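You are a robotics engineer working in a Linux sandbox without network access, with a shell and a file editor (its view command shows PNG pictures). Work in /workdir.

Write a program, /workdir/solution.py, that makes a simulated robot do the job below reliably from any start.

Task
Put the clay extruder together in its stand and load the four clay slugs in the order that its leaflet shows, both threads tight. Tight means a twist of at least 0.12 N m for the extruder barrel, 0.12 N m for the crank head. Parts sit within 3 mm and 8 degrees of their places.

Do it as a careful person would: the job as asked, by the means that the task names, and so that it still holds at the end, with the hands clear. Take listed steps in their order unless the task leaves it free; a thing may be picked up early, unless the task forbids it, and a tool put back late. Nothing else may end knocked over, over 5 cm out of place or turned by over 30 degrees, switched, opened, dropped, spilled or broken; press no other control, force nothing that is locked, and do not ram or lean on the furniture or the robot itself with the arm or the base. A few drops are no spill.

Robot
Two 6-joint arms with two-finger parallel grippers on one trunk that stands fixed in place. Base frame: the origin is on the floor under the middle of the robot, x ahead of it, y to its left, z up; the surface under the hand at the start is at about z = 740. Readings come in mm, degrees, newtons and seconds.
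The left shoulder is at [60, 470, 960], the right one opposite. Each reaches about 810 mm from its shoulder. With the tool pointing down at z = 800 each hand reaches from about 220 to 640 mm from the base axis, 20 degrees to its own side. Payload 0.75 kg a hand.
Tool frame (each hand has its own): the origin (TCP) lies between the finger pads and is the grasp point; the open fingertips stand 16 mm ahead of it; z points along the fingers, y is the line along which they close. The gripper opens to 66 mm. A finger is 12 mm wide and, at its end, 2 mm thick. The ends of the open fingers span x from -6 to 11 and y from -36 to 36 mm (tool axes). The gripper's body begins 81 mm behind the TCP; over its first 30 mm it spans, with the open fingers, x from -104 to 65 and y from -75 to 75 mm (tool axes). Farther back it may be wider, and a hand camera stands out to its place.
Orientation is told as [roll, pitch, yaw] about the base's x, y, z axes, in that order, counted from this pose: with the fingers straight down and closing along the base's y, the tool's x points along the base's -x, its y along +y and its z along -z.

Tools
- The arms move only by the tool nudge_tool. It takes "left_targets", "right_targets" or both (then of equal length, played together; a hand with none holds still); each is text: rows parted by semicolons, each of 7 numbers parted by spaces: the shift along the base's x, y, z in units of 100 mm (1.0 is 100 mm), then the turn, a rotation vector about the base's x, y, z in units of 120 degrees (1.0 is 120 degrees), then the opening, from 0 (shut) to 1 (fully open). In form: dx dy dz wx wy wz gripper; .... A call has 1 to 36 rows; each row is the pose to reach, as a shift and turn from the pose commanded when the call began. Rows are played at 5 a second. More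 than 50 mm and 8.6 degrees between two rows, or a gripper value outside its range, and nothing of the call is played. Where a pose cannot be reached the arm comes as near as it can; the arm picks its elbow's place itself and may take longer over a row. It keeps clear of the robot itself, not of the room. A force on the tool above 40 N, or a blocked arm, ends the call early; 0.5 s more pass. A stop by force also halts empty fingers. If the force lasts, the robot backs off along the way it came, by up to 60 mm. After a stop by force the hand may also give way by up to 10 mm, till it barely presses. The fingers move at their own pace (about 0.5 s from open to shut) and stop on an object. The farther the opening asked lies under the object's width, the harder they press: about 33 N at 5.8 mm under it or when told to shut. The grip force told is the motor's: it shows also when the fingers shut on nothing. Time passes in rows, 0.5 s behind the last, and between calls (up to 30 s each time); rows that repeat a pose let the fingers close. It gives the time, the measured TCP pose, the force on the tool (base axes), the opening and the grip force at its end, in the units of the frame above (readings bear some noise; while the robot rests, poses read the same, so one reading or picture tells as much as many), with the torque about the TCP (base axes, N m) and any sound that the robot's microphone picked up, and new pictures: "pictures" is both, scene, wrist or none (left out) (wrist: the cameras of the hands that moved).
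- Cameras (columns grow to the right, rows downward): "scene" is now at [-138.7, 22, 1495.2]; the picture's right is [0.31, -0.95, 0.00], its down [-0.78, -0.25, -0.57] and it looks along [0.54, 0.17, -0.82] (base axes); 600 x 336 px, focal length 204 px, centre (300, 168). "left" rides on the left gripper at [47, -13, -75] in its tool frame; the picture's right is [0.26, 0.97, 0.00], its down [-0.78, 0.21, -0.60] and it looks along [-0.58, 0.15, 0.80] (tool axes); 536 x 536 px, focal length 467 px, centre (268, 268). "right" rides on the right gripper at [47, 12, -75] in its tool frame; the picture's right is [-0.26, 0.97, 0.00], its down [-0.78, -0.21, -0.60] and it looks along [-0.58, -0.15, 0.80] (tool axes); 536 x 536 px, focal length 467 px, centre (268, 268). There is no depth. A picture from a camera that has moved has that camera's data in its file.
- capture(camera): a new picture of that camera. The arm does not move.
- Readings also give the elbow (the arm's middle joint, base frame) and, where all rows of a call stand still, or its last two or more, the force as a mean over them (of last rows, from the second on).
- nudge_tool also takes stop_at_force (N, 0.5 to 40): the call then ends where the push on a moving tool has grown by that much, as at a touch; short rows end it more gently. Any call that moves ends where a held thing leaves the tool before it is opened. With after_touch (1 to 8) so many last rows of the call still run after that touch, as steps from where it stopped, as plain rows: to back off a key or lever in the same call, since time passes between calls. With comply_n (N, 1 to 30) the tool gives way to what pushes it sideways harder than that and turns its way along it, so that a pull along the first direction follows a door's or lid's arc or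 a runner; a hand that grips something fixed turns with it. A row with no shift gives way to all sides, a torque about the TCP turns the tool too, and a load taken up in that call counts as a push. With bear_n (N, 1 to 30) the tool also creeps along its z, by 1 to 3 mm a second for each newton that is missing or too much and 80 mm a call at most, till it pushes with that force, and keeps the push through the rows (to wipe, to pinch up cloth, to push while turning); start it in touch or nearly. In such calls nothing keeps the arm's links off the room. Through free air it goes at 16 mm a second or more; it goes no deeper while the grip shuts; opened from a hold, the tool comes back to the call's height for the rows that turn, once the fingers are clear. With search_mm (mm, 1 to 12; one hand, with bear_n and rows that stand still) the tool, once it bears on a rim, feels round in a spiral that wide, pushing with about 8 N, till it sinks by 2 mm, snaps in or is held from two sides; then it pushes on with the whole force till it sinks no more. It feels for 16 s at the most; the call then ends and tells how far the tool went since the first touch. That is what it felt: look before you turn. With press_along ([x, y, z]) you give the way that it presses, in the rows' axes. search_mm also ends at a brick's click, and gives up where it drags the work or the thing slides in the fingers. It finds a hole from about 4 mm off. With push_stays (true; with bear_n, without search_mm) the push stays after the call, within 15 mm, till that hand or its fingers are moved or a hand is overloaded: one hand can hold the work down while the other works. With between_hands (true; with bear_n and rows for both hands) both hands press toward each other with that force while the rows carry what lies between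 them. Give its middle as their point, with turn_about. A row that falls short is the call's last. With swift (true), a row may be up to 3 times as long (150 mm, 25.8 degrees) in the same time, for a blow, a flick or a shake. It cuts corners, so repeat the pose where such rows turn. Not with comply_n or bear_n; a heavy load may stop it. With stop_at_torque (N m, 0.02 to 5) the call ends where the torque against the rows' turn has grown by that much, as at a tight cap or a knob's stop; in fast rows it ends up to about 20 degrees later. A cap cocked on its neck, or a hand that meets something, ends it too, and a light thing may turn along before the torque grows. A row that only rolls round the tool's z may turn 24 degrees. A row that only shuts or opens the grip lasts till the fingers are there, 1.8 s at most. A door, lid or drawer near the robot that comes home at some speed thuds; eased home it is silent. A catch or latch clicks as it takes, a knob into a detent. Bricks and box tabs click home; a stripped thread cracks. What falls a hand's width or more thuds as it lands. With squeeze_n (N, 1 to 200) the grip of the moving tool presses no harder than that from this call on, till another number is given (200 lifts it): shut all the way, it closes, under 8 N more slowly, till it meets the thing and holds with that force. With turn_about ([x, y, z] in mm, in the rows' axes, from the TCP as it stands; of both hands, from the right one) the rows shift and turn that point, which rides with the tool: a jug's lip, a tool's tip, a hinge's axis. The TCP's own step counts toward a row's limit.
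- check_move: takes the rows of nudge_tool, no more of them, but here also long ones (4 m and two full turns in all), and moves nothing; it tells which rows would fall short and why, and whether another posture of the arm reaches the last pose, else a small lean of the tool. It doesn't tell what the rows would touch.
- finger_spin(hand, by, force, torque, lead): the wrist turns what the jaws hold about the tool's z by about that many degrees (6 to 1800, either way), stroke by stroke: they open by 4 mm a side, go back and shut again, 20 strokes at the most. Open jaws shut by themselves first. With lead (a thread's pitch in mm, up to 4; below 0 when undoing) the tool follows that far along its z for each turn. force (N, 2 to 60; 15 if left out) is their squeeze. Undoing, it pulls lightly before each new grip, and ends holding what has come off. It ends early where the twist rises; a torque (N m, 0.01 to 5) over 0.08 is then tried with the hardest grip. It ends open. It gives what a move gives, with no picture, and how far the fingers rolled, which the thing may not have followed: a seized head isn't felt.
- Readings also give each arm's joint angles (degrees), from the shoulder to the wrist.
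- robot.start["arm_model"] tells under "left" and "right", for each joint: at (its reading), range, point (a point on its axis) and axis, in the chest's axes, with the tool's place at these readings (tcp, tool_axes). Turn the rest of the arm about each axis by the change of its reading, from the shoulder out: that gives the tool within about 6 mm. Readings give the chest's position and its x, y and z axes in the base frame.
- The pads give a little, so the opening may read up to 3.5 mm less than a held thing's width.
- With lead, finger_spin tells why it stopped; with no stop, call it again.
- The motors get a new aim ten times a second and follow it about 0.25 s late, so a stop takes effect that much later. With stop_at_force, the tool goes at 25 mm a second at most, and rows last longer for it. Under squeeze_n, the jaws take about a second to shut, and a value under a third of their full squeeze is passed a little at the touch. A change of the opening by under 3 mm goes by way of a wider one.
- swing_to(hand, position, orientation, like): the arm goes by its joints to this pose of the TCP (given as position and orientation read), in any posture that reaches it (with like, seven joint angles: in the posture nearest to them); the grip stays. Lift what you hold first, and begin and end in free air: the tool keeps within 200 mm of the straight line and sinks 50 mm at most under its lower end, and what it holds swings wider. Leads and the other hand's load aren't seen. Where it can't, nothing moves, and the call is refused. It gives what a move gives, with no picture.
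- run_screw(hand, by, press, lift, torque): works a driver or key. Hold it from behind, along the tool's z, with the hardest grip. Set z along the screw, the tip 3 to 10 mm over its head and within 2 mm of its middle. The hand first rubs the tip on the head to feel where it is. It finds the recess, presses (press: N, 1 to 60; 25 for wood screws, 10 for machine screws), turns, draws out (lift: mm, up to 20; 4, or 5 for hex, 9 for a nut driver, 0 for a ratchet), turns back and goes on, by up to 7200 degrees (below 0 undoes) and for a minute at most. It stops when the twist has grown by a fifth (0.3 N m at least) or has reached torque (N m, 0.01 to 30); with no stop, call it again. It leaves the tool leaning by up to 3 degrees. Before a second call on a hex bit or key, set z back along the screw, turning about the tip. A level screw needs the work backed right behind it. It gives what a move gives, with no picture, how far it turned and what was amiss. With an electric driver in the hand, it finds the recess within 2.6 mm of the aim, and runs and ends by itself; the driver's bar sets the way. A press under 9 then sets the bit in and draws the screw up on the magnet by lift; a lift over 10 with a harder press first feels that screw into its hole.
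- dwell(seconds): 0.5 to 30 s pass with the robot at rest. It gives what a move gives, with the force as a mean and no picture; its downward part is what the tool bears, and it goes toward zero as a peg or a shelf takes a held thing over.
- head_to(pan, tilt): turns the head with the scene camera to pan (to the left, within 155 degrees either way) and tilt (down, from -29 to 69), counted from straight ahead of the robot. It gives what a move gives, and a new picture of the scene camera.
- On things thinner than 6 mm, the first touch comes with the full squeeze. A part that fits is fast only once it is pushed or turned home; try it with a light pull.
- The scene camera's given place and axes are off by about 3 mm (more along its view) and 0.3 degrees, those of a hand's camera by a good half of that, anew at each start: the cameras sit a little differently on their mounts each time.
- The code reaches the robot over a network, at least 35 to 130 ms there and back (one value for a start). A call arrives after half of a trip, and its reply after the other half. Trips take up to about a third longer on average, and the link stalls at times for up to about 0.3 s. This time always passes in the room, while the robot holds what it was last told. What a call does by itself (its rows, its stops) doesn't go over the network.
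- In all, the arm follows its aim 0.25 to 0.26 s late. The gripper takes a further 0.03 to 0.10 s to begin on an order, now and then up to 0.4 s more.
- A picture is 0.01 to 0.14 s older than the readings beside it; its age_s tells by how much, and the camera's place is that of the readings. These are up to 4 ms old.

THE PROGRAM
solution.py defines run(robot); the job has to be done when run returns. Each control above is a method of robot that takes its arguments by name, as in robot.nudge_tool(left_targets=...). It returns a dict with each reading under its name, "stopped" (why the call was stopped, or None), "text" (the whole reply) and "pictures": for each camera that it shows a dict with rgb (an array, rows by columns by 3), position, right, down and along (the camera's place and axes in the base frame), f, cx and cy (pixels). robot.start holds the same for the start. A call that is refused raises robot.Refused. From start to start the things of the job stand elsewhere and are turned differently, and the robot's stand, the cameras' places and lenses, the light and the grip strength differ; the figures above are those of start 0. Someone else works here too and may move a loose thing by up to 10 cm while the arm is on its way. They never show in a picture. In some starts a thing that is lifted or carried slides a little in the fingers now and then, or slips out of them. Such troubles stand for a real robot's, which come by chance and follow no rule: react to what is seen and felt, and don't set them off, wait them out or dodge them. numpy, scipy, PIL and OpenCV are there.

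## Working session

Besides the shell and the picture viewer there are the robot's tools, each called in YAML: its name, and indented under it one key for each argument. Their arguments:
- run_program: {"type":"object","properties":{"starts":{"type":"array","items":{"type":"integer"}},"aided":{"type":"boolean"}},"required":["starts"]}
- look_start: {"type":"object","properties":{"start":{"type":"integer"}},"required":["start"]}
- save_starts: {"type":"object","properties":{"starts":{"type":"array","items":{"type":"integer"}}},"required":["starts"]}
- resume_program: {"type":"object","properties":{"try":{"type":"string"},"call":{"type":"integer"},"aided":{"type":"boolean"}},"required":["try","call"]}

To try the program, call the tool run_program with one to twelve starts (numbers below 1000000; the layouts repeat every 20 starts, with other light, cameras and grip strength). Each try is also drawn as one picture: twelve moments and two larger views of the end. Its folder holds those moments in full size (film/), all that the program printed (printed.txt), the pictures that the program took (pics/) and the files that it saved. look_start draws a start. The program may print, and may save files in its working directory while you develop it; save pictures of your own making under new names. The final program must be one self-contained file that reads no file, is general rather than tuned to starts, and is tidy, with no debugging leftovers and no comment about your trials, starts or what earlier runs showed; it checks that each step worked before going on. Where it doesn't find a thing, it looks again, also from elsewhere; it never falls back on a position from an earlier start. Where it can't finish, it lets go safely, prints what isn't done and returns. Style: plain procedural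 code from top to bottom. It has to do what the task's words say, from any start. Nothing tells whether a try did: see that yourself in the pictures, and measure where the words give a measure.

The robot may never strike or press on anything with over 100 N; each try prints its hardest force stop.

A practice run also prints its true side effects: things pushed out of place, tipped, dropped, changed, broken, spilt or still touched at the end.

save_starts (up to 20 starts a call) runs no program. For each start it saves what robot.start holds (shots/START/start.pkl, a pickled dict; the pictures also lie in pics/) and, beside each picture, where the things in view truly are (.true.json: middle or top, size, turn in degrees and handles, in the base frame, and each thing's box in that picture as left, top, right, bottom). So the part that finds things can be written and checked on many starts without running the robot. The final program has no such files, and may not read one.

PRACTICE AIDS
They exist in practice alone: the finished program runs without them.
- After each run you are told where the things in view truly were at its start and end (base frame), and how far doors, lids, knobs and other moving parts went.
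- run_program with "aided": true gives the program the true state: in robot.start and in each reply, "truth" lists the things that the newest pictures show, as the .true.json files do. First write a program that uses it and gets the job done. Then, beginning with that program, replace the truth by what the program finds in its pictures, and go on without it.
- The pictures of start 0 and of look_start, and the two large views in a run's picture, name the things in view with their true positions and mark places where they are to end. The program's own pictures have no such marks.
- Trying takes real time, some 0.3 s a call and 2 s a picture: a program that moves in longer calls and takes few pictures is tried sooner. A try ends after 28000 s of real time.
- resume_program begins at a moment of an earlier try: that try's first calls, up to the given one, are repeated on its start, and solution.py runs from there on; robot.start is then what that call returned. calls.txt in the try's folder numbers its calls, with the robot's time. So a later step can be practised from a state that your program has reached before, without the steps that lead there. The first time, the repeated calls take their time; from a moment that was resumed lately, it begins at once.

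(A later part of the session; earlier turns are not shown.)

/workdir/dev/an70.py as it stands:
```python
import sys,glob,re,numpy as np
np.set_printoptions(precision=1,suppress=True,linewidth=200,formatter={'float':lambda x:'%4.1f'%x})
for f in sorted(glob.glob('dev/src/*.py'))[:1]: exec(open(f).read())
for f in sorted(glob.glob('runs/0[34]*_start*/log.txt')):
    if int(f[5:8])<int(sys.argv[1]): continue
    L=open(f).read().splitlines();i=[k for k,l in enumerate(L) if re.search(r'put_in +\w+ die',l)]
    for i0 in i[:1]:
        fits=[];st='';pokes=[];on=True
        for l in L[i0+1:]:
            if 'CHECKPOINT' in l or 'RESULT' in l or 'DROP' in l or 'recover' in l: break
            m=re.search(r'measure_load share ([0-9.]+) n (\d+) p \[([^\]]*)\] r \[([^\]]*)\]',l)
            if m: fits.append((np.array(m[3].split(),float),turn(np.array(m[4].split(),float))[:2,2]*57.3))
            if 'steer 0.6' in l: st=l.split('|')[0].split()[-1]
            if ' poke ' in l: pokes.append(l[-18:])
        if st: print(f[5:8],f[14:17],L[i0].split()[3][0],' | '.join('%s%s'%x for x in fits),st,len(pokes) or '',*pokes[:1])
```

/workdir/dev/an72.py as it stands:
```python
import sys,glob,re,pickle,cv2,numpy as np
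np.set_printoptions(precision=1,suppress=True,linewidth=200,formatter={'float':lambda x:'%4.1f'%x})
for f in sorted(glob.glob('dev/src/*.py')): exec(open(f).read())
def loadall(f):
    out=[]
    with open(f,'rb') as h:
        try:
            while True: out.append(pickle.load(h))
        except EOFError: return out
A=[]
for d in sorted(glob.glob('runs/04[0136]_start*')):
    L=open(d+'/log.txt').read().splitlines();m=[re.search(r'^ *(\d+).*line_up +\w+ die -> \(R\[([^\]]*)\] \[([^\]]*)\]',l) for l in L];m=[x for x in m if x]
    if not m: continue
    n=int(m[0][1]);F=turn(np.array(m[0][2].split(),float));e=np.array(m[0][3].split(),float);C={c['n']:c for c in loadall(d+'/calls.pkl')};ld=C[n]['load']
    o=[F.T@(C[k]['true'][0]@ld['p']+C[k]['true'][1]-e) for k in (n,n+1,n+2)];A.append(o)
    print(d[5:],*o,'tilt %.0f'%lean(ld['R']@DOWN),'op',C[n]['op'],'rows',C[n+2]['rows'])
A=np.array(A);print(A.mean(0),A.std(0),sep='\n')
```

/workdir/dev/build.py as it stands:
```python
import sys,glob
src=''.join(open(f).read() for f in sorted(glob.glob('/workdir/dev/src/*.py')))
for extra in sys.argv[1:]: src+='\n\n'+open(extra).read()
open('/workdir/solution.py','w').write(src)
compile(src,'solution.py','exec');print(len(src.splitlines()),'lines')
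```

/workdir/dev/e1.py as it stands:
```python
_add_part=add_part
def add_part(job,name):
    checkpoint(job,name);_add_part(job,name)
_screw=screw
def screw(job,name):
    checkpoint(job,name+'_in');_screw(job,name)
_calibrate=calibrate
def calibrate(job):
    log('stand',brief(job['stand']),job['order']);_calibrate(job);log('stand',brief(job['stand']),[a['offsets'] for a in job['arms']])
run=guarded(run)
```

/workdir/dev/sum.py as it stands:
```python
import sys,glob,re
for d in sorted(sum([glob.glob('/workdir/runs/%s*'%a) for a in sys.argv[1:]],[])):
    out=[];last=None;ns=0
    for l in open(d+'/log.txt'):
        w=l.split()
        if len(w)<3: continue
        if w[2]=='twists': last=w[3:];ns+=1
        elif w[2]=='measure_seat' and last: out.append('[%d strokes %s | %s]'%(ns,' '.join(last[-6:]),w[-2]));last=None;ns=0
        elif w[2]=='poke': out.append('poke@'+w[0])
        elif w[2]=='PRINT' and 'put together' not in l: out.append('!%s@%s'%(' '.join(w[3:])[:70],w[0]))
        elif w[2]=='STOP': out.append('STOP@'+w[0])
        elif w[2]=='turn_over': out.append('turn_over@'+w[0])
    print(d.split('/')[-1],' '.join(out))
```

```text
truly, at the start (base frame, mm): extruder nozzle middle [273.0, 90.0, 749.0], turned 95.0 degrees; die disc middle [425.0, -325.0, 757.0], turned -115.0 degrees; purple clay slug middle [519.0, -133.0, 747.0], turned 172.0 degrees; white clay slug middle [447.0, -5.0, 747.0], turned 166.0 degrees; pink clay slug middle [286.0, -127.0, 747.0], turned 155.0 degrees; black clay slug middle [548.0, -34.0, 747.0], turned -89.0 degrees; brass piston middle [369.0, 78.0, 748.0], turned 47.0 degrees; extruder barrel middle [552.0, -388.0, 783.0], turned -164.0 degrees; crank head middle [439.0, 62.0, 779.0], turned -17.0 degrees;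 label middle [393.0, 223.0, 802.0], turned -90.0 degrees; label stand middle [395.0, 223.0, 771.0], turned -90.0 degrees; pink mailer right inner wall middle [343.0, 313.0, 741.0], turned to -0.0 degrees (shut 90.0, open 0.0); pink mailer right wall top middle [343.0, 344.0, 741.0], turned to -0.0 degrees (shut 90.0, open 0.0); extruder stand middle [425.0, -115.0, 765.0], turned -90.0 degrees; pink mailer right outer wall middle [343.0, 375.0, 741.0], turned to -0.0 degrees (shut 90.0, open 0.0); pink mailer right front ear middle [265.0, 384.0, 741.0], turned to -0.0 degrees (shut 90.0, open 0.0)
truly, at the end (base frame, mm): extruder nozzle middle [425.0, -115.0, 791.0], turned 30.0 degrees; white clay slug middle [447.0, -5.0, 747.0], turned 166.0 degrees; pink clay slug middle [286.0, -127.0, 747.0], turned 155.0 degrees; black clay slug middle [548.0, -34.0, 747.0], turned -89.0 degrees; brass piston middle [369.0, 78.0, 748.0], turned 47.0 degrees; extruder barrel middle [552.0, -388.0, 783.0], turned -164.0 degrees; crank head middle [439.0, 62.0, 779.0], turned -17.0 degrees; small daisy stone middle [330.0, -482.0, 745.0], turned -70.0 degrees; oval teal stone middle [365.0, -435.0, 745.0], turned -90.0 degrees; pink mailer middle [343.0, 485.0, 741.0], turned -90.0 degrees; purple teardrop stone middle [398.0, -484.0, 745.0], turned -115.0 degrees; pink mailer front wall middle [264.0, 485.0, 741.0], turned to 0.0 degrees (shut 90.0, open 0.0); round yellow stone middle [430.0, -435.0, 745.0], turned -105.0 degrees; pink mailer back wall middle [423.0, 485.0, 741.0], turned to -0.0 degrees (shut 90.0, open 0.0); pink mailer right outer wall middle [343.0, 375.0, 741.0], turned to -0.0 degrees (shut 90.0, open 0.0); pink mailer right front ear middle [265.0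, 384.0, 741.0], turned to -0.0 degrees (shut 90.0, open 0.0)
truly, parts that move: pink mailer right inner wall turns from 90 (shut) to 0 (open) degrees: -0 at the start, -0 to -0 on the way, -0 at the end; pink mailer right wall top turns from 90 (shut) to 0 (open) degrees: -0 at the start, -0 to -0 on the way, -0 at the end; pink mailer right outer wall turns from 90 (shut) to 0 (open) degrees: -0 at the start, -0 to -0 on the way, -0 at the end; pink mailer right front ear turns from 90 (shut) to 0 (open) degrees: -0 at the start, -0 to -0 on the way, -0 at the end; pink mailer front wall turns from 90 (shut) to 0 (open) degrees: 0 at the start, 0 to 0 on the way, 0 at the end; pink mailer back wall turns from 90 (shut) to 0 (open) degrees: -0 at the start, -0 to -0 on the way, -0 at the end; pink mailer right back ear turns from 90 (shut) to 0 (open) degrees: 0 at the start, 0 to 0 on the way, 0 at the end
Stopped, because short test ends. Not done: the barrel, the purple slug, the white slug, the pink slug, the black slug, the piston, the crank.

start 283: the program ran to its end; ended at 194 s after 84 calls; force stops 0; side effects: none; picture: runs/050_start283/film.png
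truly, at the start (base frame, mm): extruder nozzle middle [605.0, -53.0, 749.0], turned 104.0 degrees; die disc middle [402.0, -212.0, 757.0], turned -95.0 degrees; purple clay slug middle [344.0, 182.0, 747.0], turned -49.0 degrees; white clay slug middle [615.0, 21.0, 747.0], turned -88.0 degrees; pink clay slug middle [287.0, -99.0, 747.0], turned 75.0 degrees; black clay slug middle [330.0, 55.0, 747.0], turned 102.0 degrees; brass piston middle [526.0, 121.0, 748.0], turned 21.0 degrees; extruder barrel middle [384.0, 6.0, 783.0], turned -38.0 degrees; crank head middle [456.0, 142.0, 779.0], turned 147.0 degrees; label middle [443.0, 323.0, 802.0], turned -90.0 degrees; label stand middle [445.0, 323.0, 771.0], turned -90.0 degrees; pink mailer right inner wall middle [393.0, 413.0, 741.0], turned to -0.0 degrees (shut 90.0, open 0.0); pink mailer right wall top middle [393.0, 444.0, 741.0], turned to -0.0 degrees (shut 90.0, open 0.0); pink mailer right outer wall middle [393.0, 475.0, 741.0], turned to -0.0 degrees (shut 90.0, open 0.0); pink mailer right back ear middle [471.0, 484.0, 741.0], turned to 0.0 degrees (shut 90.0, open 0.0); pink mailer right front ear middle [315.0, 484.0, 741.0], turned to -0.0 degrees (shut 90.0, open 0.0)
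truly, at the end (base frame, mm): extruder nozzle middle [475.0, -15.0, 791.0], turned 90.0 degrees; die disc middle [475.0, -15.0, 788.0], turned -54.0 degrees; purple clay slug middle [344.0, 182.0, 747.0], turned -49.0 degrees; pink clay slug middle [287.0, -99.0, 747.0], turned 75.0 degrees; black clay slug middle [330.0, 55.0, 747.0], turned 102.0 degrees; brass piston middle [526.0, 121.0, 748.0], turned 21.0 degrees; extruder barrel middle [384.0, 6.0, 783.0], turned -38.0 degrees; crank head middle [456.0, 142.0, 779.0], turned 147.0 degrees; pink mailer right front ear middle [315.0, 484.0, 741.0], turned to -0.0 degrees (shut 90.0, open 0.0); label middle [443.0, 323.0, 802.0], turned -90.0 degrees; pink mailer right outer wall middle [393.0, 475.0, 741.0], turned to -0.0 degrees (shut 90.0, open 0.0); pink mailer right wall top middle [393.0, 444.0, 741.0], turned to -0.0 degrees (shut 90.0, open 0.0); pink mailer right inner wall middle [393.0, 413.0, 741.0], turned to -0.0 degrees (shut 90.0, open 0.0); small daisy stone middle [380.0, -382.0, 745.0], turned -70.0 degrees; brass necklace middle [444.0, -540.0, 753.0], turned -90.0 degrees; setting pad middle [445.0, -540.0, 745.0], turned -90.0 degrees
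truly, parts that move: pink mailer right inner wall turns from 90 (shut) to 0 (open) degrees: -0 at the start, -0 to -0 on the way, -0 at the end; pink mailer right wall top turns from 90 (shut) to 0 (open) degrees: -0 at the start, -0 to -0 on the way, -0 at the end; pink mailer right outer wall turns from 90 (shut) to 0 (open) degrees: -0 at the start, -0 to -0 on the way, -0 at the end; pink mailer right back ear turns from 90 (shut) to 0 (open) degrees: 0 at the start, 0 to 0 on the way, 0 at the end; pink mailer right front ear turns from 90 (shut) to 0 (open) degrees: -0 at the start, -0 to -0 on the way, -0 at the end; pink mailer front wall turns from 90 (shut) to 0 (open) degrees: 0 at the start, 0 to 0 on the way, 0 at the end
Stopped, because short test ends. Not done: the barrel, the purple slug, the white slug, the pink slug, the black slug, the piston, the crank.

start 251: the program ran to its end; ended at 207 s after 95 calls; force stops 0; side effects: none; picture: runs/050_start251/film.png
truly, at the start (base frame, mm): extruder nozzle middle [492.0, -127.0, 749.0], turned -9.0 degrees; die disc middle [311.0, -198.0, 757.0], turned -105.0 degrees; pink clay slug middle [298.0, 93.0, 747.0], turned 103.0 degrees; brass piston middle [490.0, -177.0, 748.0], turned -103.0 degrees; extruder barrel middle [417.0, 118.0, 783.0], turned -132.0 degrees; crank head middle [489.0, 43.0, 779.0], turned -140.0 degrees; label middle [343.0, 273.0, 802.0], turned -90.0 degrees; label stand middle [345.0, 273.0, 771.0], turned -90.0 degrees; die rest middle [311.0, -198.0, 747.0], turned -105.0 degrees; extruder stand middle [375.0, -65.0, 765.0], turned -90.0 degrees; pink mailer right inner wall middle [293.0, 363.0, 741.0], turned to -0.0 degrees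 (shut 90.0, open 0.0); pink mailer right wall top middle [293.0, 394.0, 741.0], turned to -0.0 degrees (shut 90.0, open 0.0); oval teal stone middle [315.0, -385.0, 745.0], turned -90.0 degrees; round yellow stone middle [380.0, -385.0, 745.0], turned -105.0 degrees; pink mailer right outer wall middle [293.0, 425.0, 741.0], turned to -0.0 degrees (shut 90.0, open 0.0); pink mailer right back ear middle [371.0, 434.0, 741.0], turned to 0.0 degrees (shut 90.0, open 0.0)
truly, at the end (base frame, mm): extruder nozzle middle [375.0, -65.0, 791.0], turned -30.0 degrees; purple clay slug middle [279.0, 29.0, 747.0], turned 128.0 degrees; pink clay slug middle [298.0, 93.0, 747.0], turned 103.0 degrees; brass piston middle [490.0, -177.0, 748.0], turned -103.0 degrees; extruder barrel middle [417.0, 118.0, 783.0], turned -132.0 degrees; crank head middle [489.0, 43.0, 779.0], turned -140.0 degrees; purple teardrop stone middle [348.0, -434.0, 745.0], turned -115.0 degrees; pink mailer right back ear middle [371.0, 434.0, 741.0], turned to 0.0 degrees (shut 90.0, open 0.0); small daisy stone middle [280.0, -432.0, 745.0], turned -70.0 degrees; pink mailer right outer wall middle [293.0, 425.0, 741.0], turned to -0.0 degrees (shut 90.0, open 0.0); pink mailer back wall middle [373.0, 535.0, 741.0], turned to -0.0 degrees (shut 90.0, open 0.0); pink mailer middle [293.0, 535.0, 741.0], turned -90.0 degrees; square pink stone middle [415.0, -432.0, 745.0], turned -80.0 degrees; round yellow stone middle [380.0, -385.0, 745.0], turned -105.0 degrees; brass necklace middle [344.0, -590.0, 753.0], turned -90.0 degrees; label middle [343.0, 273.0, 802.0], turned -90.0 degrees
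truly, parts that move: pink mailer right inner wall turns from 90 (shut) to 0 (open) degrees: -0 at the start, -0 to -0 on the way, -0 at the end; pink mailer right wall top turns from 90 (shut) to 0 (open) degrees: -0 at the start, -0 to -0 on the way, -0 at the end; pink mailer right outer wall turns from 90 (shut) to 0 (open) degrees: -0 at the start, -0 to -0 on the way, -0 at the end; pink mailer right back ear turns from 90 (shut) to 0 (open) degrees: 0 at the start, 0 to 0 on the way, 0 at the end; pink mailer back wall turns from 90 (shut) to 0 (open) degrees: -0 at the start, -0 to -0 on the way, -0 at the end; pink mailer right front ear turns from 90 (shut) to 0 (open) degrees: -0 at the start, -0 to -0 on the way, -0 at the end; pink mailer right lid wing turns from 90 (shut) to 0 (open) degrees: 0 at the start, 0 to 0 on the way, 0 at the end; pink mailer front wall turns from 90 (shut) to 0 (open) degrees: 0 at the start, 0 to 0 on the way, 0 at the end
Stopped, because short test ends. Not done: the barrel, the purple slug, the white slug, the pink slug, the black slug, the piston, the crank.

start 248: the program ran to its end; ended at 197 s after 85 calls; force stops 0; side effects: none; picture: runs/050_start248/film.png
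truly, at the start (base frame, mm): extruder nozzle middle [449.0, -240.0, 749.0], turned 160.0 degrees; die disc middle [448.0, -144.0, 757.0], turned -111.0 degrees; purple clay slug middle [374.0, -124.0, 747.0], turned -153.0 degrees; pink clay slug middle [238.0, 15.0, 747.0], turned -72.0 degrees; brass piston middle [318.0, -143.0, 748.0], turned -168.0 degrees; extruder barrel middle [318.0, 116.0, 783.0], turned -175.0 degrees; crank head middle [425.0, 119.0, 779.0], turned 128.0 degrees; round yellow stone middle [380.0, -335.0, 745.0], turned -105.0 degrees; oval teal stone middle [315.0, -335.0, 745.0], turned -90.0 degrees; die rest middle [448.0, -144.0, 747.0], turned -111.0 degrees; extruder stand middle [375.0, -15.0, 765.0], turned -90.0 degrees; purple teardrop stone middle [348.0, -384.0, 745.0], turned -115.0 degrees; square pink stone middle [415.0, -382.0, 745.0], turned -80.0 degrees; small daisy stone middle [280.0, -382.0, 745.0], turned -70.0 degrees; label middle [343.0, 323.0, 802.0], turned -90.0 degrees; extruder leaflet middle [623.0, -10.0, 873.0], turned -93.0 degrees
truly, at the end (base frame, mm): extruder nozzle middle [375.0, -15.0, 791.0], turned 150.0 degrees; die disc middle [375.0, -15.0, 788.0], turned -96.0 degrees; purple clay slug middle [374.0, -124.0, 747.0], turned -153.0 degrees; pink clay slug middle [238.0, 15.0, 747.0], turned -72.0 degrees; black clay slug middle [226.0, 144.0, 747.0], turned 120.0 degrees; brass piston middle [318.0, -143.0, 748.0], turned -168.0 degrees; extruder barrel middle [318.0, 116.0, 783.0], turned -175.0 degrees; crank head middle [425.0, 119.0, 779.0], turned 128.0 degrees; label middle [343.0, 323.0, 802.0], turned -90.0 degrees; brass necklace middle [344.0, -540.0, 753.0], turned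 -90.0 degrees; pink mailer right outer wall middle [293.0, 475.0, 741.0], turned to -0.0 degrees (shut 90.0, open 0.0); pink mailer right back ear middle [371.0, 484.0, 741.0], turned to 0.0 degrees (shut 90.0, open 0.0); pink mailer right wall top middle [293.0, 444.0, 741.0], turned to -0.0 degrees (shut 90.0, open 0.0); setting pad middle [345.0, -540.0, 745.0], turned -90.0 degrees; purple teardrop stone middle [348.0, -384.0, 745.0], turned -115.0 degrees; pink mailer right inner wall middle [293.0, 413.0, 741.0], turned to -0.0 degrees (shut 90.0, open 0.0)
truly, parts that move: pink mailer right outer wall turns from 90 (shut) to 0 (open) degrees: -0 at the start, -0 to -0 on the way, -0 at the end; pink mailer right back ear turns from 90 (shut) to 0 (open) degrees: 0 at the start, 0 to 0 on the way, 0 at the end; pink mailer right wall top turns from 90 (shut) to 0 (open) degrees: -0 at the start, -0 to -0 on the way, -0 at the end; pink mailer right inner wall turns from 90 (shut) to 0 (open) degrees: -0 at the start, -0 to -0 on the way, -0 at the end
Stopped, because short test ends. Not done: the barrel, the purple slug, the white slug, the pink slug, the black slug, the piston, the crank.

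start 278: the program ran to its end; ended at 213 s after 95 calls; force stops 0; side effects: none; picture: runs/050_start278/film.png
truly, at the start (base frame, mm): extruder nozzle middle [549.0, -182.0, 749.0], turned -124.0 degrees; die disc middle [606.0, -36.0, 757.0], turned -101.0 degrees; purple clay slug middle [370.0, -64.0, 747.0], turned 85.0 degrees; white clay slug middle [408.0, 191.0, 747.0], turned 56.0 degrees; black clay slug middle [499.0, 194.0, 747.0], turned -72.0 degrees; brass piston middle [361.0, -126.0, 748.0], turned -28.0 degrees; extruder barrel middle [395.0, -235.0, 783.0], turned 67.0 degrees; crank head middle [555.0, 225.0, 779.0], turned 19.0 degrees; label middle [443.0, 373.0, 802.0], turned -90.0 degrees; extruder stand middle [475.0, 35.0, 765.0], turned -90.0 degrees; label stand middle [445.0, 373.0, 771.0], turned -90.0 degrees; oval teal stone middle [415.0, -285.0, 745.0], turned -90.0 degrees; small daisy stone middle [380.0, -332.0, 745.0], turned -70.0 degrees; round yellow stone middle [480.0, -285.0, 745.0], turned -105.0 degrees; purple teardrop stone middle [448.0, -334.0, 745.0], turned -115.0 degrees; pink mailer right inner wall middle [393.0, 463.0, 741.0], turned to -0.0 degrees (shut 90.0, open 0.0)
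truly, at the end (base frame, mm): extruder nozzle middle [475.0, 35.0, 791.0], turned -150.0 degrees; black clay slug middle [499.0, 194.0, 747.0], turned -72.0 degrees; extruder barrel middle [395.0, -235.0, 783.0], turned 67.0 degrees; crank head middle [555.0, 225.0, 779.0], turned 19.0 degrees; label middle [443.0, 373.0, 802.0], turned -90.0 degrees; pink mailer right inner wall middle [393.0, 463.0, 741.0], turned to -0.0 degrees (shut 90.0, open 0.0); pink mailer right front ear middle [315.0, 534.0, 741.0], turned to -0.0 degrees (shut 90.0, open 0.0); brass necklace middle [444.0, -490.0, 753.0], turned -90.0 degrees; pink mailer right outer wall middle [393.0, 525.0, 741.0], turned to -0.0 degrees (shut 90.0, open 0.0); setting pad middle [445.0, -490.0, 745.0], turned -90.0 degrees; label stand middle [445.0, 373.0, 771.0], turned -90.0 degrees; small daisy stone middle [380.0, -332.0, 745.0], turned -70.0 degrees; pink mailer right back ear middle [471.0, 534.0, 741.0], turned to 0.0 degrees (shut 90.0, open 0.0); pink mailer front wall middle [313.0, 635.0, 741.0], turned to 0.0 degrees (shut 90.0, open 0.0); purple teardrop stone middle [448.0, -334.0, 745.0], turned -115.0 degrees; pink mailer middle [393.0, 635.0, 741.0], turned -90.0 degrees
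truly, parts that move: pink mailer right inner wall turns from 90 (shut) to 0 (open) degrees: -0 at the start, -0 to -0 on the way, -0 at the end; pink mailer right front ear turns from 90 (shut) to 0 (open) degrees: -0 at the start, -0 to -0 on the way, -0 at the end; pink mailer right outer wall turns from 90 (shut) to 0 (open) degrees: -0 at the start, -0 to -0 on the way, -0 at the end; pink mailer right back ear turns from 90 (shut) to 0 (open) degrees: 0 at the start, 0 to 0 on the way, 0 at the end; pink mailer front wall turns from 90 (shut) to 0 (open) degrees: 0 at the start, 0 to 0 on the way, 0 at the end; pink mailer back wall turns from 90 (shut) to 0 (open) degrees: -0 at the start, -0 to -0 on the way, -0 at the end; pink mailer right wall top turns from 90 (shut) to 0 (open) degrees: -0 at the start, -0 to -0 on the way, -0 at the end; pink mailer right lid wing turns from 90 (shut) to 0 (open) degrees: 0 at the start, 0 to 0 on the way, 0 at the end
Stopped, because short test ends. Not done: the barrel, the purple slug, the white slug, the pink slug, the black slug, the piston, the crank.

start 314: the program ran to its end; ended at 205 s after 87 calls; force stops 0; side effects: none; picture: runs/050_start314/film.png
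truly, at the start (base frame, mm): extruder nozzle middle [460.0, -272.0, 749.0], turned 77.0 degrees; die disc middle [381.0, -200.0, 757.0], turned -91.0 degrees; purple clay slug middle [410.0, 134.0, 747.0], turned -170.0 degrees; black clay slug middle [450.0, 129.0, 747.0], turned 43.0 degrees; extruder barrel middle [307.0, -176.0, 783.0], turned -143.0 degrees; crank head middle [314.0, 55.0, 779.0], turned 13.0 degrees; label middle [393.0, 323.0, 802.0], turned -90.0 degrees; die rest middle [381.0, -200.0, 747.0], turned -91.0 degrees; label stand middle [395.0, 323.0, 771.0], turned -90.0 degrees; extruder stand middle [425.0, -15.0, 765.0], turned -90.0 degrees; oval teal stone middle [365.0, -335.0, 745.0], turned -90.0 degrees; round yellow stone middle [430.0, -335.0, 745.0], turned -105.0 degrees; small daisy stone middle [330.0, -382.0, 745.0], turned -70.0 degrees; purple teardrop stone middle [398.0, -384.0, 745.0], turned -115.0 degrees; square pink stone middle [465.0, -382.0, 745.0], turned -80.0 degrees; pink mailer right inner wall middle [343.0, 413.0, 741.0], turned to -0.0 degrees (shut 90.0, open 0.0)
truly, at the end (base frame, mm): extruder nozzle middle [425.0, -15.0, 791.0], turned 150.0 degrees; purple clay slug middle [410.0, 134.0, 747.0], turned -170.0 degrees; black clay slug middle [450.0, 129.0, 747.0], turned 43.0 degrees; brass piston middle [548.0, -89.0, 748.0], turned -52.0 degrees; extruder barrel middle [307.0, -176.0, 783.0], turned -143.0 degrees; crank head middle [314.0, 55.0, 779.0], turned 13.0 degrees; label middle [393.0, 323.0, 802.0], turned -90.0 degrees; brass necklace middle [394.0, -540.0, 753.0], turned -90.0 degrees; pink mailer right outer wall middle [343.0, 475.0, 741.0], turned to -0.0 degrees (shut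 90.0, open 0.0); pink mailer right inner wall middle [343.0, 413.0, 741.0], turned to -0.0 degrees (shut 90.0, open 0.0); small daisy stone middle [330.0, -382.0, 745.0], turned -70.0 degrees; setting pad middle [395.0, -540.0, 745.0], turned -90.0 degrees; pink mailer right front ear middle [265.0, 484.0, 741.0], turned to -0.0 degrees (shut 90.0, open 0.0); purple teardrop stone middle [398.0, -384.0, 745.0], turned -115.0 degrees; pink mailer right back ear middle [421.0, 484.0, 741.0], turned to 0.0 degrees (shut 90.0, open 0.0); pink mailer middle [343.0, 585.0, 741.0], turned -90.0 degrees
truly, parts that move: pink mailer right inner wall turns from 90 (shut) to 0 (open) degrees: -0 at the start, -0 to -0 on the way, -0 at the end; pink mailer right outer wall turns from 90 (shut) to 0 (open) degrees: -0 at the start, -0 to -0 on the way, -0 at the end; pink mailer right front ear turns from 90 (shut) to 0 (open) degrees: -0 at the start, -0 to -0 on the way, -0 at the end; pink mailer right back ear turns from 90 (shut) to 0 (open) degrees: 0 at the start, 0 to 0 on the way, 0 at the end; pink mailer front wall turns from 90 (shut) to 0 (open) degrees: 0 at the start, 0 to 0 on the way, 0 at the end; pink mailer back wall turns from 90 (shut) to 0 (open) degrees: -0 at the start, -0 to -0 on the way, -0 at the end
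Stopped, because short test ends. Not done: the barrel, the purple slug, the white slug, the pink slug, the black slug, the piston, the crank.
```

```bash
cd /workdir; python3 dev/sum.py 050; sed -i "s#runs/0\[34\]\*#runs/0[345]*#" dev/an70.py; python3 dev/an70.py 50 | cut -c1-200; sed "s#runs/04\[0136\]_start#runs/050_start#" dev/an72.py > dev/an72b.py; python3 dev/an72b.py
```

```text
050_start248 !Stopped, because short test ends. Not done: the barrel, the purple slu@81
050_start251 !Stopped, because short test ends. Not done: the barrel, the purple slu@91
050_start278 !Stopped, because short test ends. Not done: the barrel, the purple slu@91
050_start283 !Stopped, because short test ends. Not done: the barrel, the purple slu@80
050_start291 !Stopped, because short test ends. Not done: the barrel, the purple slu@80
050_start295 !Stopped, because short test ends. Not done: the barrel, the purple slu@84
050_start314 !Stopped, because short test ends. Not done: the barrel, the purple slu@83
050_start315 !Stopped, because short test ends. Not done: the barrel, the purple slu@85
050_start317 !Stopped, because short test ends. Not done: the barrel, the purple slu@90
050_start348 !Stopped, because short test ends. Not done: the barrel, the purple slu@89
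050_start351 !Stopped, because short test ends. Not done: the barrel, the purple slu@89
050_start355 !Stopped, because short test ends. Not done: the barrel, the purple slu@82
050 248 r [ 4.7  0.0 12.7][-1.7  0.1] | [ 4.5  0.0 13.0][-1.3 -0.1] | [ 4.7  0.0 12.9][-1.8 -0.2] 0.5,0.3,0.3/0.1 
050 251 r [ 4.5 -0.0 13.9][-0.4  0.2] | [ 4.5 -0.1 14.1][-0.7  0.5] | [ 4.6 -0.1 14.0][-1.0  0.9] -0.3,-0.2,0.9/0.3 
050 278 r [ 3.5  0.1 16.0][-36.6 -0.1] | [ 3.3  0.1 16.3][-36.4 -0.2] | [ 3.3  0.2 16.2][-36.5 -0.4] 0.4,-0.0,-1.1/0.2 
050 283 r [ 2.2  0.1 15.4][-12.9  0.6] | [ 2.5  0.1 15.0][-13.3  0.9] | [ 2.3  0.1 15.4][-12.9  0.9] 0.5,0.0,1.2/0.2 
050 291 r [ 3.5 -0.1 14.1][ 0.2 -0.6] | [ 3.7 -0.0 13.9][-0.7 -0.5] | [ 3.8 -0.0 13.7][-1.2 -0.4] -0.3,-0.1,-0.4/0.2 
050 295 r [ 3.1 -0.0 13.3][-0.9  0.3] | [ 3.0 -0.1 13.5][-0.2  0.6] | [ 3.4 -0.1 12.8][-1.8  1.2] 0.2,0.4,-1.4/0.2 
050 314 r [ 5.7  0.0 12.3][-5.6  0.2] | [ 5.8 -0.0 12.4][-5.9  0.4] | [ 5.7 -0.1 12.6][-5.6  0.8] 0.2,0.2,-0.8/0.1 
050 315 r [ 4.6 -0.0 12.7][-1.1  0.0] | [ 4.5 -0.1 13.8][-0.6  0.4] | [ 5.4  0.0 12.3][-3.2  1.0] -0.1,-0.4,-0.2/0.3 
050 317 r [ 4.8  0.0 12.7][-5.8  0.4] | [ 4.9 -0.1 15.9][-6.0  0.4] | [ 4.8 -0.1 16.0][-5.7  0.7] -0.2,-0.5,0.2/0.1 
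050 348 r [ 4.1 -0.7 13.8][-0.1  0.3] | [ 4.4 -0.7 13.5][-1.3  0.6] | [ 4.2 -0.7 13.8][-0.8  0.7] -0.5,0.2,-0.3/0.0 
050 351 r [ 4.7  0.0 14.4][-1.1  0.3] | [ 4.6 -0.0 14.8][-1.5  0.4] | [ 4.4 -0.1 15.1][-0.3  0.8] -0.1,-0.3,-0.3/0.1 
050 355 r [ 3.6 -0.0 14.6][ 0.0 -0.3] | [ 3.9 -0.0 14.1][-0.7  0.2] | [ 4.5  0.0 13.2][-2.6  0.7] -0.3,0.1,-0.4/0.2 
050_start248 [-0.6  0.3  4.8] [ 0.5  1.1  4.8] [ 0.3  1.0  5.1] tilt 2 op 23.5 rows 5
050_start251 [ 0.3 -0.2  3.0] [ 0.4 -0.3  3.2] [ 0.6  0.0  1.8] tilt 1 op 23.5 rows 5
050_start278 [-0.1  0.4  6.3] [-0.1  0.4  6.3] [-0.1  0.3  6.5] tilt 40 op 23.4 rows 5
050_start283 [-0.3  0.3  2.7] [-0.5  0.4  2.9] [-0.5  0.1  1.9] tilt 13 op 23.5 rows 5
050_start291 [ 0.2 -0.2  4.6] [ 0.4 -0.2  4.8] [-0.6 -0.3  3.2] tilt 1 op 23.6 rows 5
050_start295 [-0.4 -0.2  6.6] [ 0.6 -0.2  6.8] [ 0.7 -0.1  6.9] tilt 2 op 23.3 rows 5
050_start314 [-0.3  0.0  6.3] [ 1.2  0.0  6.3] [ 1.2 -0.1  6.6] tilt 6 op 23.2 rows 5
050_start315 [ 0.4  0.3  5.9] [ 0.4 -0.4  6.0] [ 0.4 -0.5  6.0] tilt 3 op 23.7 rows 5
050_start317 [ 0.5  0.2  3.3] [ 0.5 -0.5  3.4] [-0.5 -0.1  1.8] tilt 6 op 23.6 rows 5
050_start348 [ 0.1 -0.5  4.4] [-0.3 -0.5  4.7] [-0.3 -0.4  4.4] tilt 1 op 23.8 rows 5
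050_start351 [ 0.3  0.2  3.8] [ 0.4  0.1  3.9] [ 0.1 -0.4  4.9] tilt 1 op 23.7 rows 5
050_start355 [ 0.2 -0.2  5.1] [-0.1 -0.2  5.1] [ 0.2 -0.1  5.4] tilt 3 op 23.8 rows 5
[[ 0.0  0.0  4.7]
 [ 0.3 -0.0  4.8]
 [ 0.1 -0.0  4.5]]
[[ 0.3  0.3  1.3]
 [ 0.4  0.4  1.2]
 [ 0.5  0.4  1.8]]
```

```bash
cd /workdir && python3 dev/build.py dev/dbg.py dev/e1.py && python3 -m py_compile solution.py
```

```text
1977 lines
```

run_program:
  starts: [360,361,362,364,365,369,370,371,372,374,377,378]

```text
start 360: the program ran to its end; ended at 1109 s after 576 calls; force stops 0; side effects: none; picture: runs/051_start360/film.png
truly, at the start (base frame, mm): extruder nozzle middle [539.0, 13.0, 749.0], turned 169.0 degrees; die disc middle [497.0, -235.0, 757.0], turned -88.0 degrees; purple clay slug middle [379.0, -153.0, 747.0], turned -7.0 degrees; white clay slug middle [370.0, 121.0, 747.0], turned -46.0 degrees; black clay slug middle [413.0, 156.0, 747.0], turned -100.0 degrees; extruder barrel middle [552.0, -161.0, 783.0], turned -97.0 degrees; crank head middle [485.0, 136.0, 779.0], turned 54.0 degrees; label middle [393.0, 323.0, 802.0], turned -90.0 degrees; extruder stand middle [425.0, -15.0, 765.0], turned -90.0 degrees; label stand middle [395.0, 323.0, 771.0], turned -90.0 degrees; oval teal stone middle [365.0, -335.0, 745.0], turned -90.0 degrees; die rest middle [497.0, -235.0, 747.0], turned -88.0 degrees; small daisy stone middle [330.0, -382.0, 745.0], turned -70.0 degrees; purple teardrop stone middle [398.0, -384.0, 745.0], turned -115.0 degrees; pink mailer right inner wall middle [343.0, 413.0, 741.0], turned to -0.0 degrees (shut 90.0, open 0.0); pink mailer right outer wall middle [343.0, 475.0, 741.0], turned to -0.0 degrees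 (shut 90.0, open 0.0)
truly, at the end (base frame, mm): extruder nozzle middle [425.0, -15.0, 791.0], turned 148.0 degrees; extruder barrel middle [425.0, -15.0, 833.0], turned -30.0 degrees; crank head middle [425.0, -15.0, 904.0], turned 37.0 degrees; label middle [393.0, 323.0, 802.0], turned -90.0 degrees; brass necklace middle [394.0, -540.0, 753.0], turned -90.0 degrees; pink mailer right outer wall middle [343.0, 475.0, 741.0], turned to -0.0 degrees (shut 90.0, open 0.0); pink mailer right inner wall middle [343.0, 413.0, 741.0], turned to -0.0 degrees (shut 90.0, open 0.0); small daisy stone middle [330.0, -382.0, 745.0], turned -70.0 degrees; setting pad middle [395.0, -540.0, 745.0], turned -90.0 degrees; pink mailer right front ear middle [265.0, 484.0, 741.0], turned to -0.0 degrees (shut 90.0, open 0.0); pink mailer right back ear middle [421.0, 484.0, 741.0], turned to 0.0 degrees (shut 90.0, open 0.0); purple teardrop stone middle [398.0, -384.0, 745.0], turned -115.0 degrees; label stand middle [395.0, 323.0, 771.0], turned -90.0 degrees; pink mailer middle [343.0, 585.0, 741.0], turned -90.0 degrees; oval teal stone middle [365.0, -335.0, 745.0], turned -90.0 degrees; pink mailer front wall middle [264.0, 585.0, 741.0], turned to 0.0 degrees (shut 90.0, open 0.0)
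truly, parts that move: pink mailer right inner wall turns from 90 (shut) to 0 (open) degrees: -0 at the start, -0 to -0 on the way, -0 at the end; pink mailer right outer wall turns from 90 (shut) to 0 (open) degrees: -0 at the start, -0 to -0 on the way, -0 at the end; pink mailer right front ear turns from 90 (shut) to 0 (open) degrees: -0 at the start, -0 to -0 on the way, -0 at the end; pink mailer right back ear turns from 90 (shut) to 0 (open) degrees: 0 at the start, 0 to 0 on the way, 0 at the end; pink mailer front wall turns from 90 (shut) to 0 (open) degrees: 0 at the start, 0 to 0 on the way, 0 at the end; pink mailer back wall turns from 90 (shut) to 0 (open) degrees: -0 at the start, -0 to -0 on the way, -0 at the end; pink mailer right lid wing turns from 90 (shut) to 0 (open) degrees: 0 at the start, 0 to 0 on the way, 0 at the end; pink mailer lid turns from 90 (shut) to 0 (open) degrees: -0 at the start, -0 to -0 on the way, -0 at the end
The extruder is put together and loaded, and both threads are tight.

start 361: the program ran to its end; ended at 1187 s after 623 calls; force stops 0; side effects: none; picture: runs/051_start361/film.png
truly, at the start (base frame, mm): extruder nozzle middle [527.0, -44.0, 749.0], turned 36.0 degrees; die disc middle [482.0, -169.0, 757.0], turned -98.0 degrees; purple clay slug middle [343.0, -152.0, 747.0], turned -107.0 degrees; white clay slug middle [411.0, 116.0, 747.0], turned 113.0 degrees; pink clay slug middle [538.0, 204.0, 747.0], turned -50.0 degrees; brass piston middle [310.0, 95.0, 748.0], turned -106.0 degrees; extruder barrel middle [255.0, 104.0, 783.0], turned 131.0 degrees; crank head middle [513.0, 129.0, 779.0], turned 106.0 degrees; extruder stand middle [425.0, -15.0, 765.0], turned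 -90.0 degrees; label middle [393.0, 323.0, 802.0], turned -90.0 degrees; die rest middle [482.0, -169.0, 747.0], turned -98.0 degrees; label stand middle [395.0, 323.0, 771.0], turned -90.0 degrees; oval teal stone middle [365.0, -335.0, 745.0], turned -90.0 degrees; round yellow stone middle [430.0, -335.0, 745.0], turned -105.0 degrees; pink mailer right inner wall middle [343.0, 413.0, 741.0], turned to -0.0 degrees (shut 90.0, open 0.0); extruder leaflet middle [696.0, -32.0, 873.0], turned -98.0 degrees
truly, at the end (base frame, mm): extruder nozzle middle [425.0, -15.0, 791.0], turned 27.0 degrees; extruder barrel middle [425.0, -15.0, 833.0], turned -143.0 degrees; crank head middle [425.0, -15.0, 904.0], turned 33.0 degrees; label middle [393.0, 323.0, 802.0], turned -90.0 degrees; pink mailer right outer wall middle [343.0, 475.0, 741.0], turned to -0.0 degrees (shut 90.0, open 0.0); brass necklace middle [394.0, -540.0, 753.0], turned -90.0 degrees; pink mailer right inner wall middle [343.0, 413.0, 741.0], turned to -0.0 degrees (shut 90.0, open 0.0); pink mailer right front ear middle [265.0, 484.0, 741.0], turned to -0.0 degrees (shut 90.0, open 0.0); small daisy stone middle [330.0, -382.0, 745.0], turned -70.0 degrees; pink mailer right back ear middle [421.0, 484.0, 741.0], turned to 0.0 degrees (shut 90.0, open 0.0); setting pad middle [395.0, -540.0, 745.0], turned -90.0 degrees; purple teardrop stone middle [398.0, -384.0, 745.0], turned -115.0 degrees; pink mailer middle [343.0, 585.0, 741.0], turned -90.0 degrees; label stand middle [395.0, 323.0, 771.0], turned -90.0 degrees; oval teal stone middle [365.0, -335.0, 745.0], turned -90.0 degrees; pink mailer front wall middle [264.0, 585.0, 741.0], turned to 0.0 degrees (shut 90.0, open 0.0)
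truly, parts that move: pink mailer right inner wall turns from 90 (shut) to 0 (open) degrees: -0 at the start, -0 to -0 on the way, -0 at the end; pink mailer right outer wall turns from 90 (shut) to 0 (open) degrees: -0 at the start, -0 to -0 on the way, -0 at the end; pink mailer right wall top turns from 90 (shut) to 0 (open) degrees: -0 at the start, -0 to -0 on the way, -0 at the end; pink mailer right front ear turns from 90 (shut) to 0 (open) degrees: -0 at the start, -0 to -0 on the way, -0 at the end; pink mailer right back ear turns from 90 (shut) to 0 (open) degrees: 0 at the start, 0 to 0 on the way, 0 at the end; pink mailer front wall turns from 90 (shut) to 0 (open) degrees: 0 at the start, 0 to 0 on the way, 0 at the end; pink mailer right lid wing turns from 90 (shut) to 0 (open) degrees: 0 at the start, 0 to 0 on the way, 0 at the end; pink mailer back wall turns from 90 (shut) to 0 (open) degrees: -0 at the start, -0 to -0 on the way, -0 at the end
The extruder is put together and loaded, and both threads are tight.

start 362: the program ran to its end; ended at 1205 s after 640 calls; force stops 0; side effects: none; picture: runs/051_start362/film.png
truly, at the start (base frame, mm): extruder nozzle middle [534.0, 231.0, 749.0], turned -48.0 degrees; die disc middle [573.0, -113.0, 757.0], turned -110.0 degrees; purple clay slug middle [424.0, 252.0, 747.0], turned -28.0 degrees; white clay slug middle [453.0, 204.0, 747.0], turned -113.0 degrees; black clay slug middle [385.0, 292.0, 747.0], turned 3.0 degrees; brass piston middle [413.0, -71.0, 748.0], turned 168.0 degrees; extruder barrel middle [351.0, -195.0, 783.0], turned 142.0 degrees; crank head middle [350.0, 110.0, 779.0], turned -121.0 degrees; extruder stand middle [475.0, 85.0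, 765.0], turned -90.0 degrees; label middle [443.0, 423.0, 802.0], turned -90.0 degrees; label stand middle [445.0, 423.0, 771.0], turned -90.0 degrees; die rest middle [573.0, -113.0, 747.0], turned -110.0 degrees; small daisy stone middle [380.0, -282.0, 745.0], turned -70.0 degrees; pink mailer right inner wall middle [393.0, 513.0, 741.0], turned to -0.0 degrees (shut 90.0, open 0.0); purple teardrop stone middle [448.0, -284.0, 745.0], turned -115.0 degrees; pink mailer right wall top middle [393.0, 544.0, 741.0], turned to -0.0 degrees (shut 90.0, open 0.0)
truly, at the end (base frame, mm): extruder nozzle middle [475.0, 85.0, 791.0], turned -33.0 degrees; extruder barrel middle [475.0, 85.0, 833.0], turned 99.0 degrees; crank head middle [475.0, 85.0, 904.0], turned -135.0 degrees; label middle [443.0, 423.0, 802.0], turned -90.0 degrees; label stand middle [445.0, 423.0, 771.0], turned -90.0 degrees; brass necklace middle [444.0, -440.0, 753.0], turned -90.0 degrees; pink mailer right inner wall middle [393.0, 513.0, 741.0], turned to -0.0 degrees (shut 90.0, open 0.0); setting pad middle [445.0, -440.0, 745.0], turned -90.0 degrees; pink mailer right front ear middle [315.0, 584.0, 741.0], turned to -0.0 degrees (shut 90.0, open 0.0); pink mailer right outer wall middle [393.0, 575.0, 741.0], turned to -0.0 degrees (shut 90.0, open 0.0); pink mailer right back ear middle [471.0, 584.0, 741.0], turned to 0.0 degrees (shut 90.0, open 0.0); small daisy stone middle [380.0, -282.0, 745.0], turned -70.0 degrees; pink mailer front wall middle [314.0, 685.0, 741.0], turned to 0.0 degrees (shut 90.0, open 0.0); pink mailer middle [393.0, 685.0, 741.0], turned -90.0 degrees; pink mailer right lid wing middle [553.0, 591.0, 741.0], turned to 0.0 degrees (shut 90.0, open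 0.0); pink mailer back wall middle [473.0, 685.0, 741.0], turned to -0.0 degrees (shut 90.0, open 0.0)
truly, parts that move: pink mailer right inner wall turns from 90 (shut) to 0 (open) degrees: -0 at the start, -0 to -0 on the way, -0 at the end; pink mailer right wall top turns from 90 (shut) to 0 (open) degrees: -0 at the start, -0 to -0 on the way, -0 at the end; pink mailer right front ear turns from 90 (shut) to 0 (open) degrees: -0 at the start, -0 to -0 on the way, -0 at the end; pink mailer right outer wall turns from 90 (shut) to 0 (open) degrees: -0 at the start, -0 to -0 on the way, -0 at the end; pink mailer right back ear turns from 90 (shut) to 0 (open) degrees: 0 at the start, 0 to 0 on the way, 0 at the end; pink mailer front wall turns from 90 (shut) to 0 (open) degrees: 0 at the start, 0 to 0 on the way, 0 at the end; pink mailer right lid wing turns from 90 (shut) to 0 (open) degrees: 0 at the start, 0 to 0 on the way, 0 at the end; pink mailer back wall turns from 90 (shut) to 0 (open) degrees: -0 at the start, -0 to -0 on the way, -0 at the end
The extruder is put together and loaded, and both threads are tight.

start 364: the program ran to its end; ended at 1173 s after 600 calls; force stops 0; side effects: none; picture: runs/051_start364/film.png
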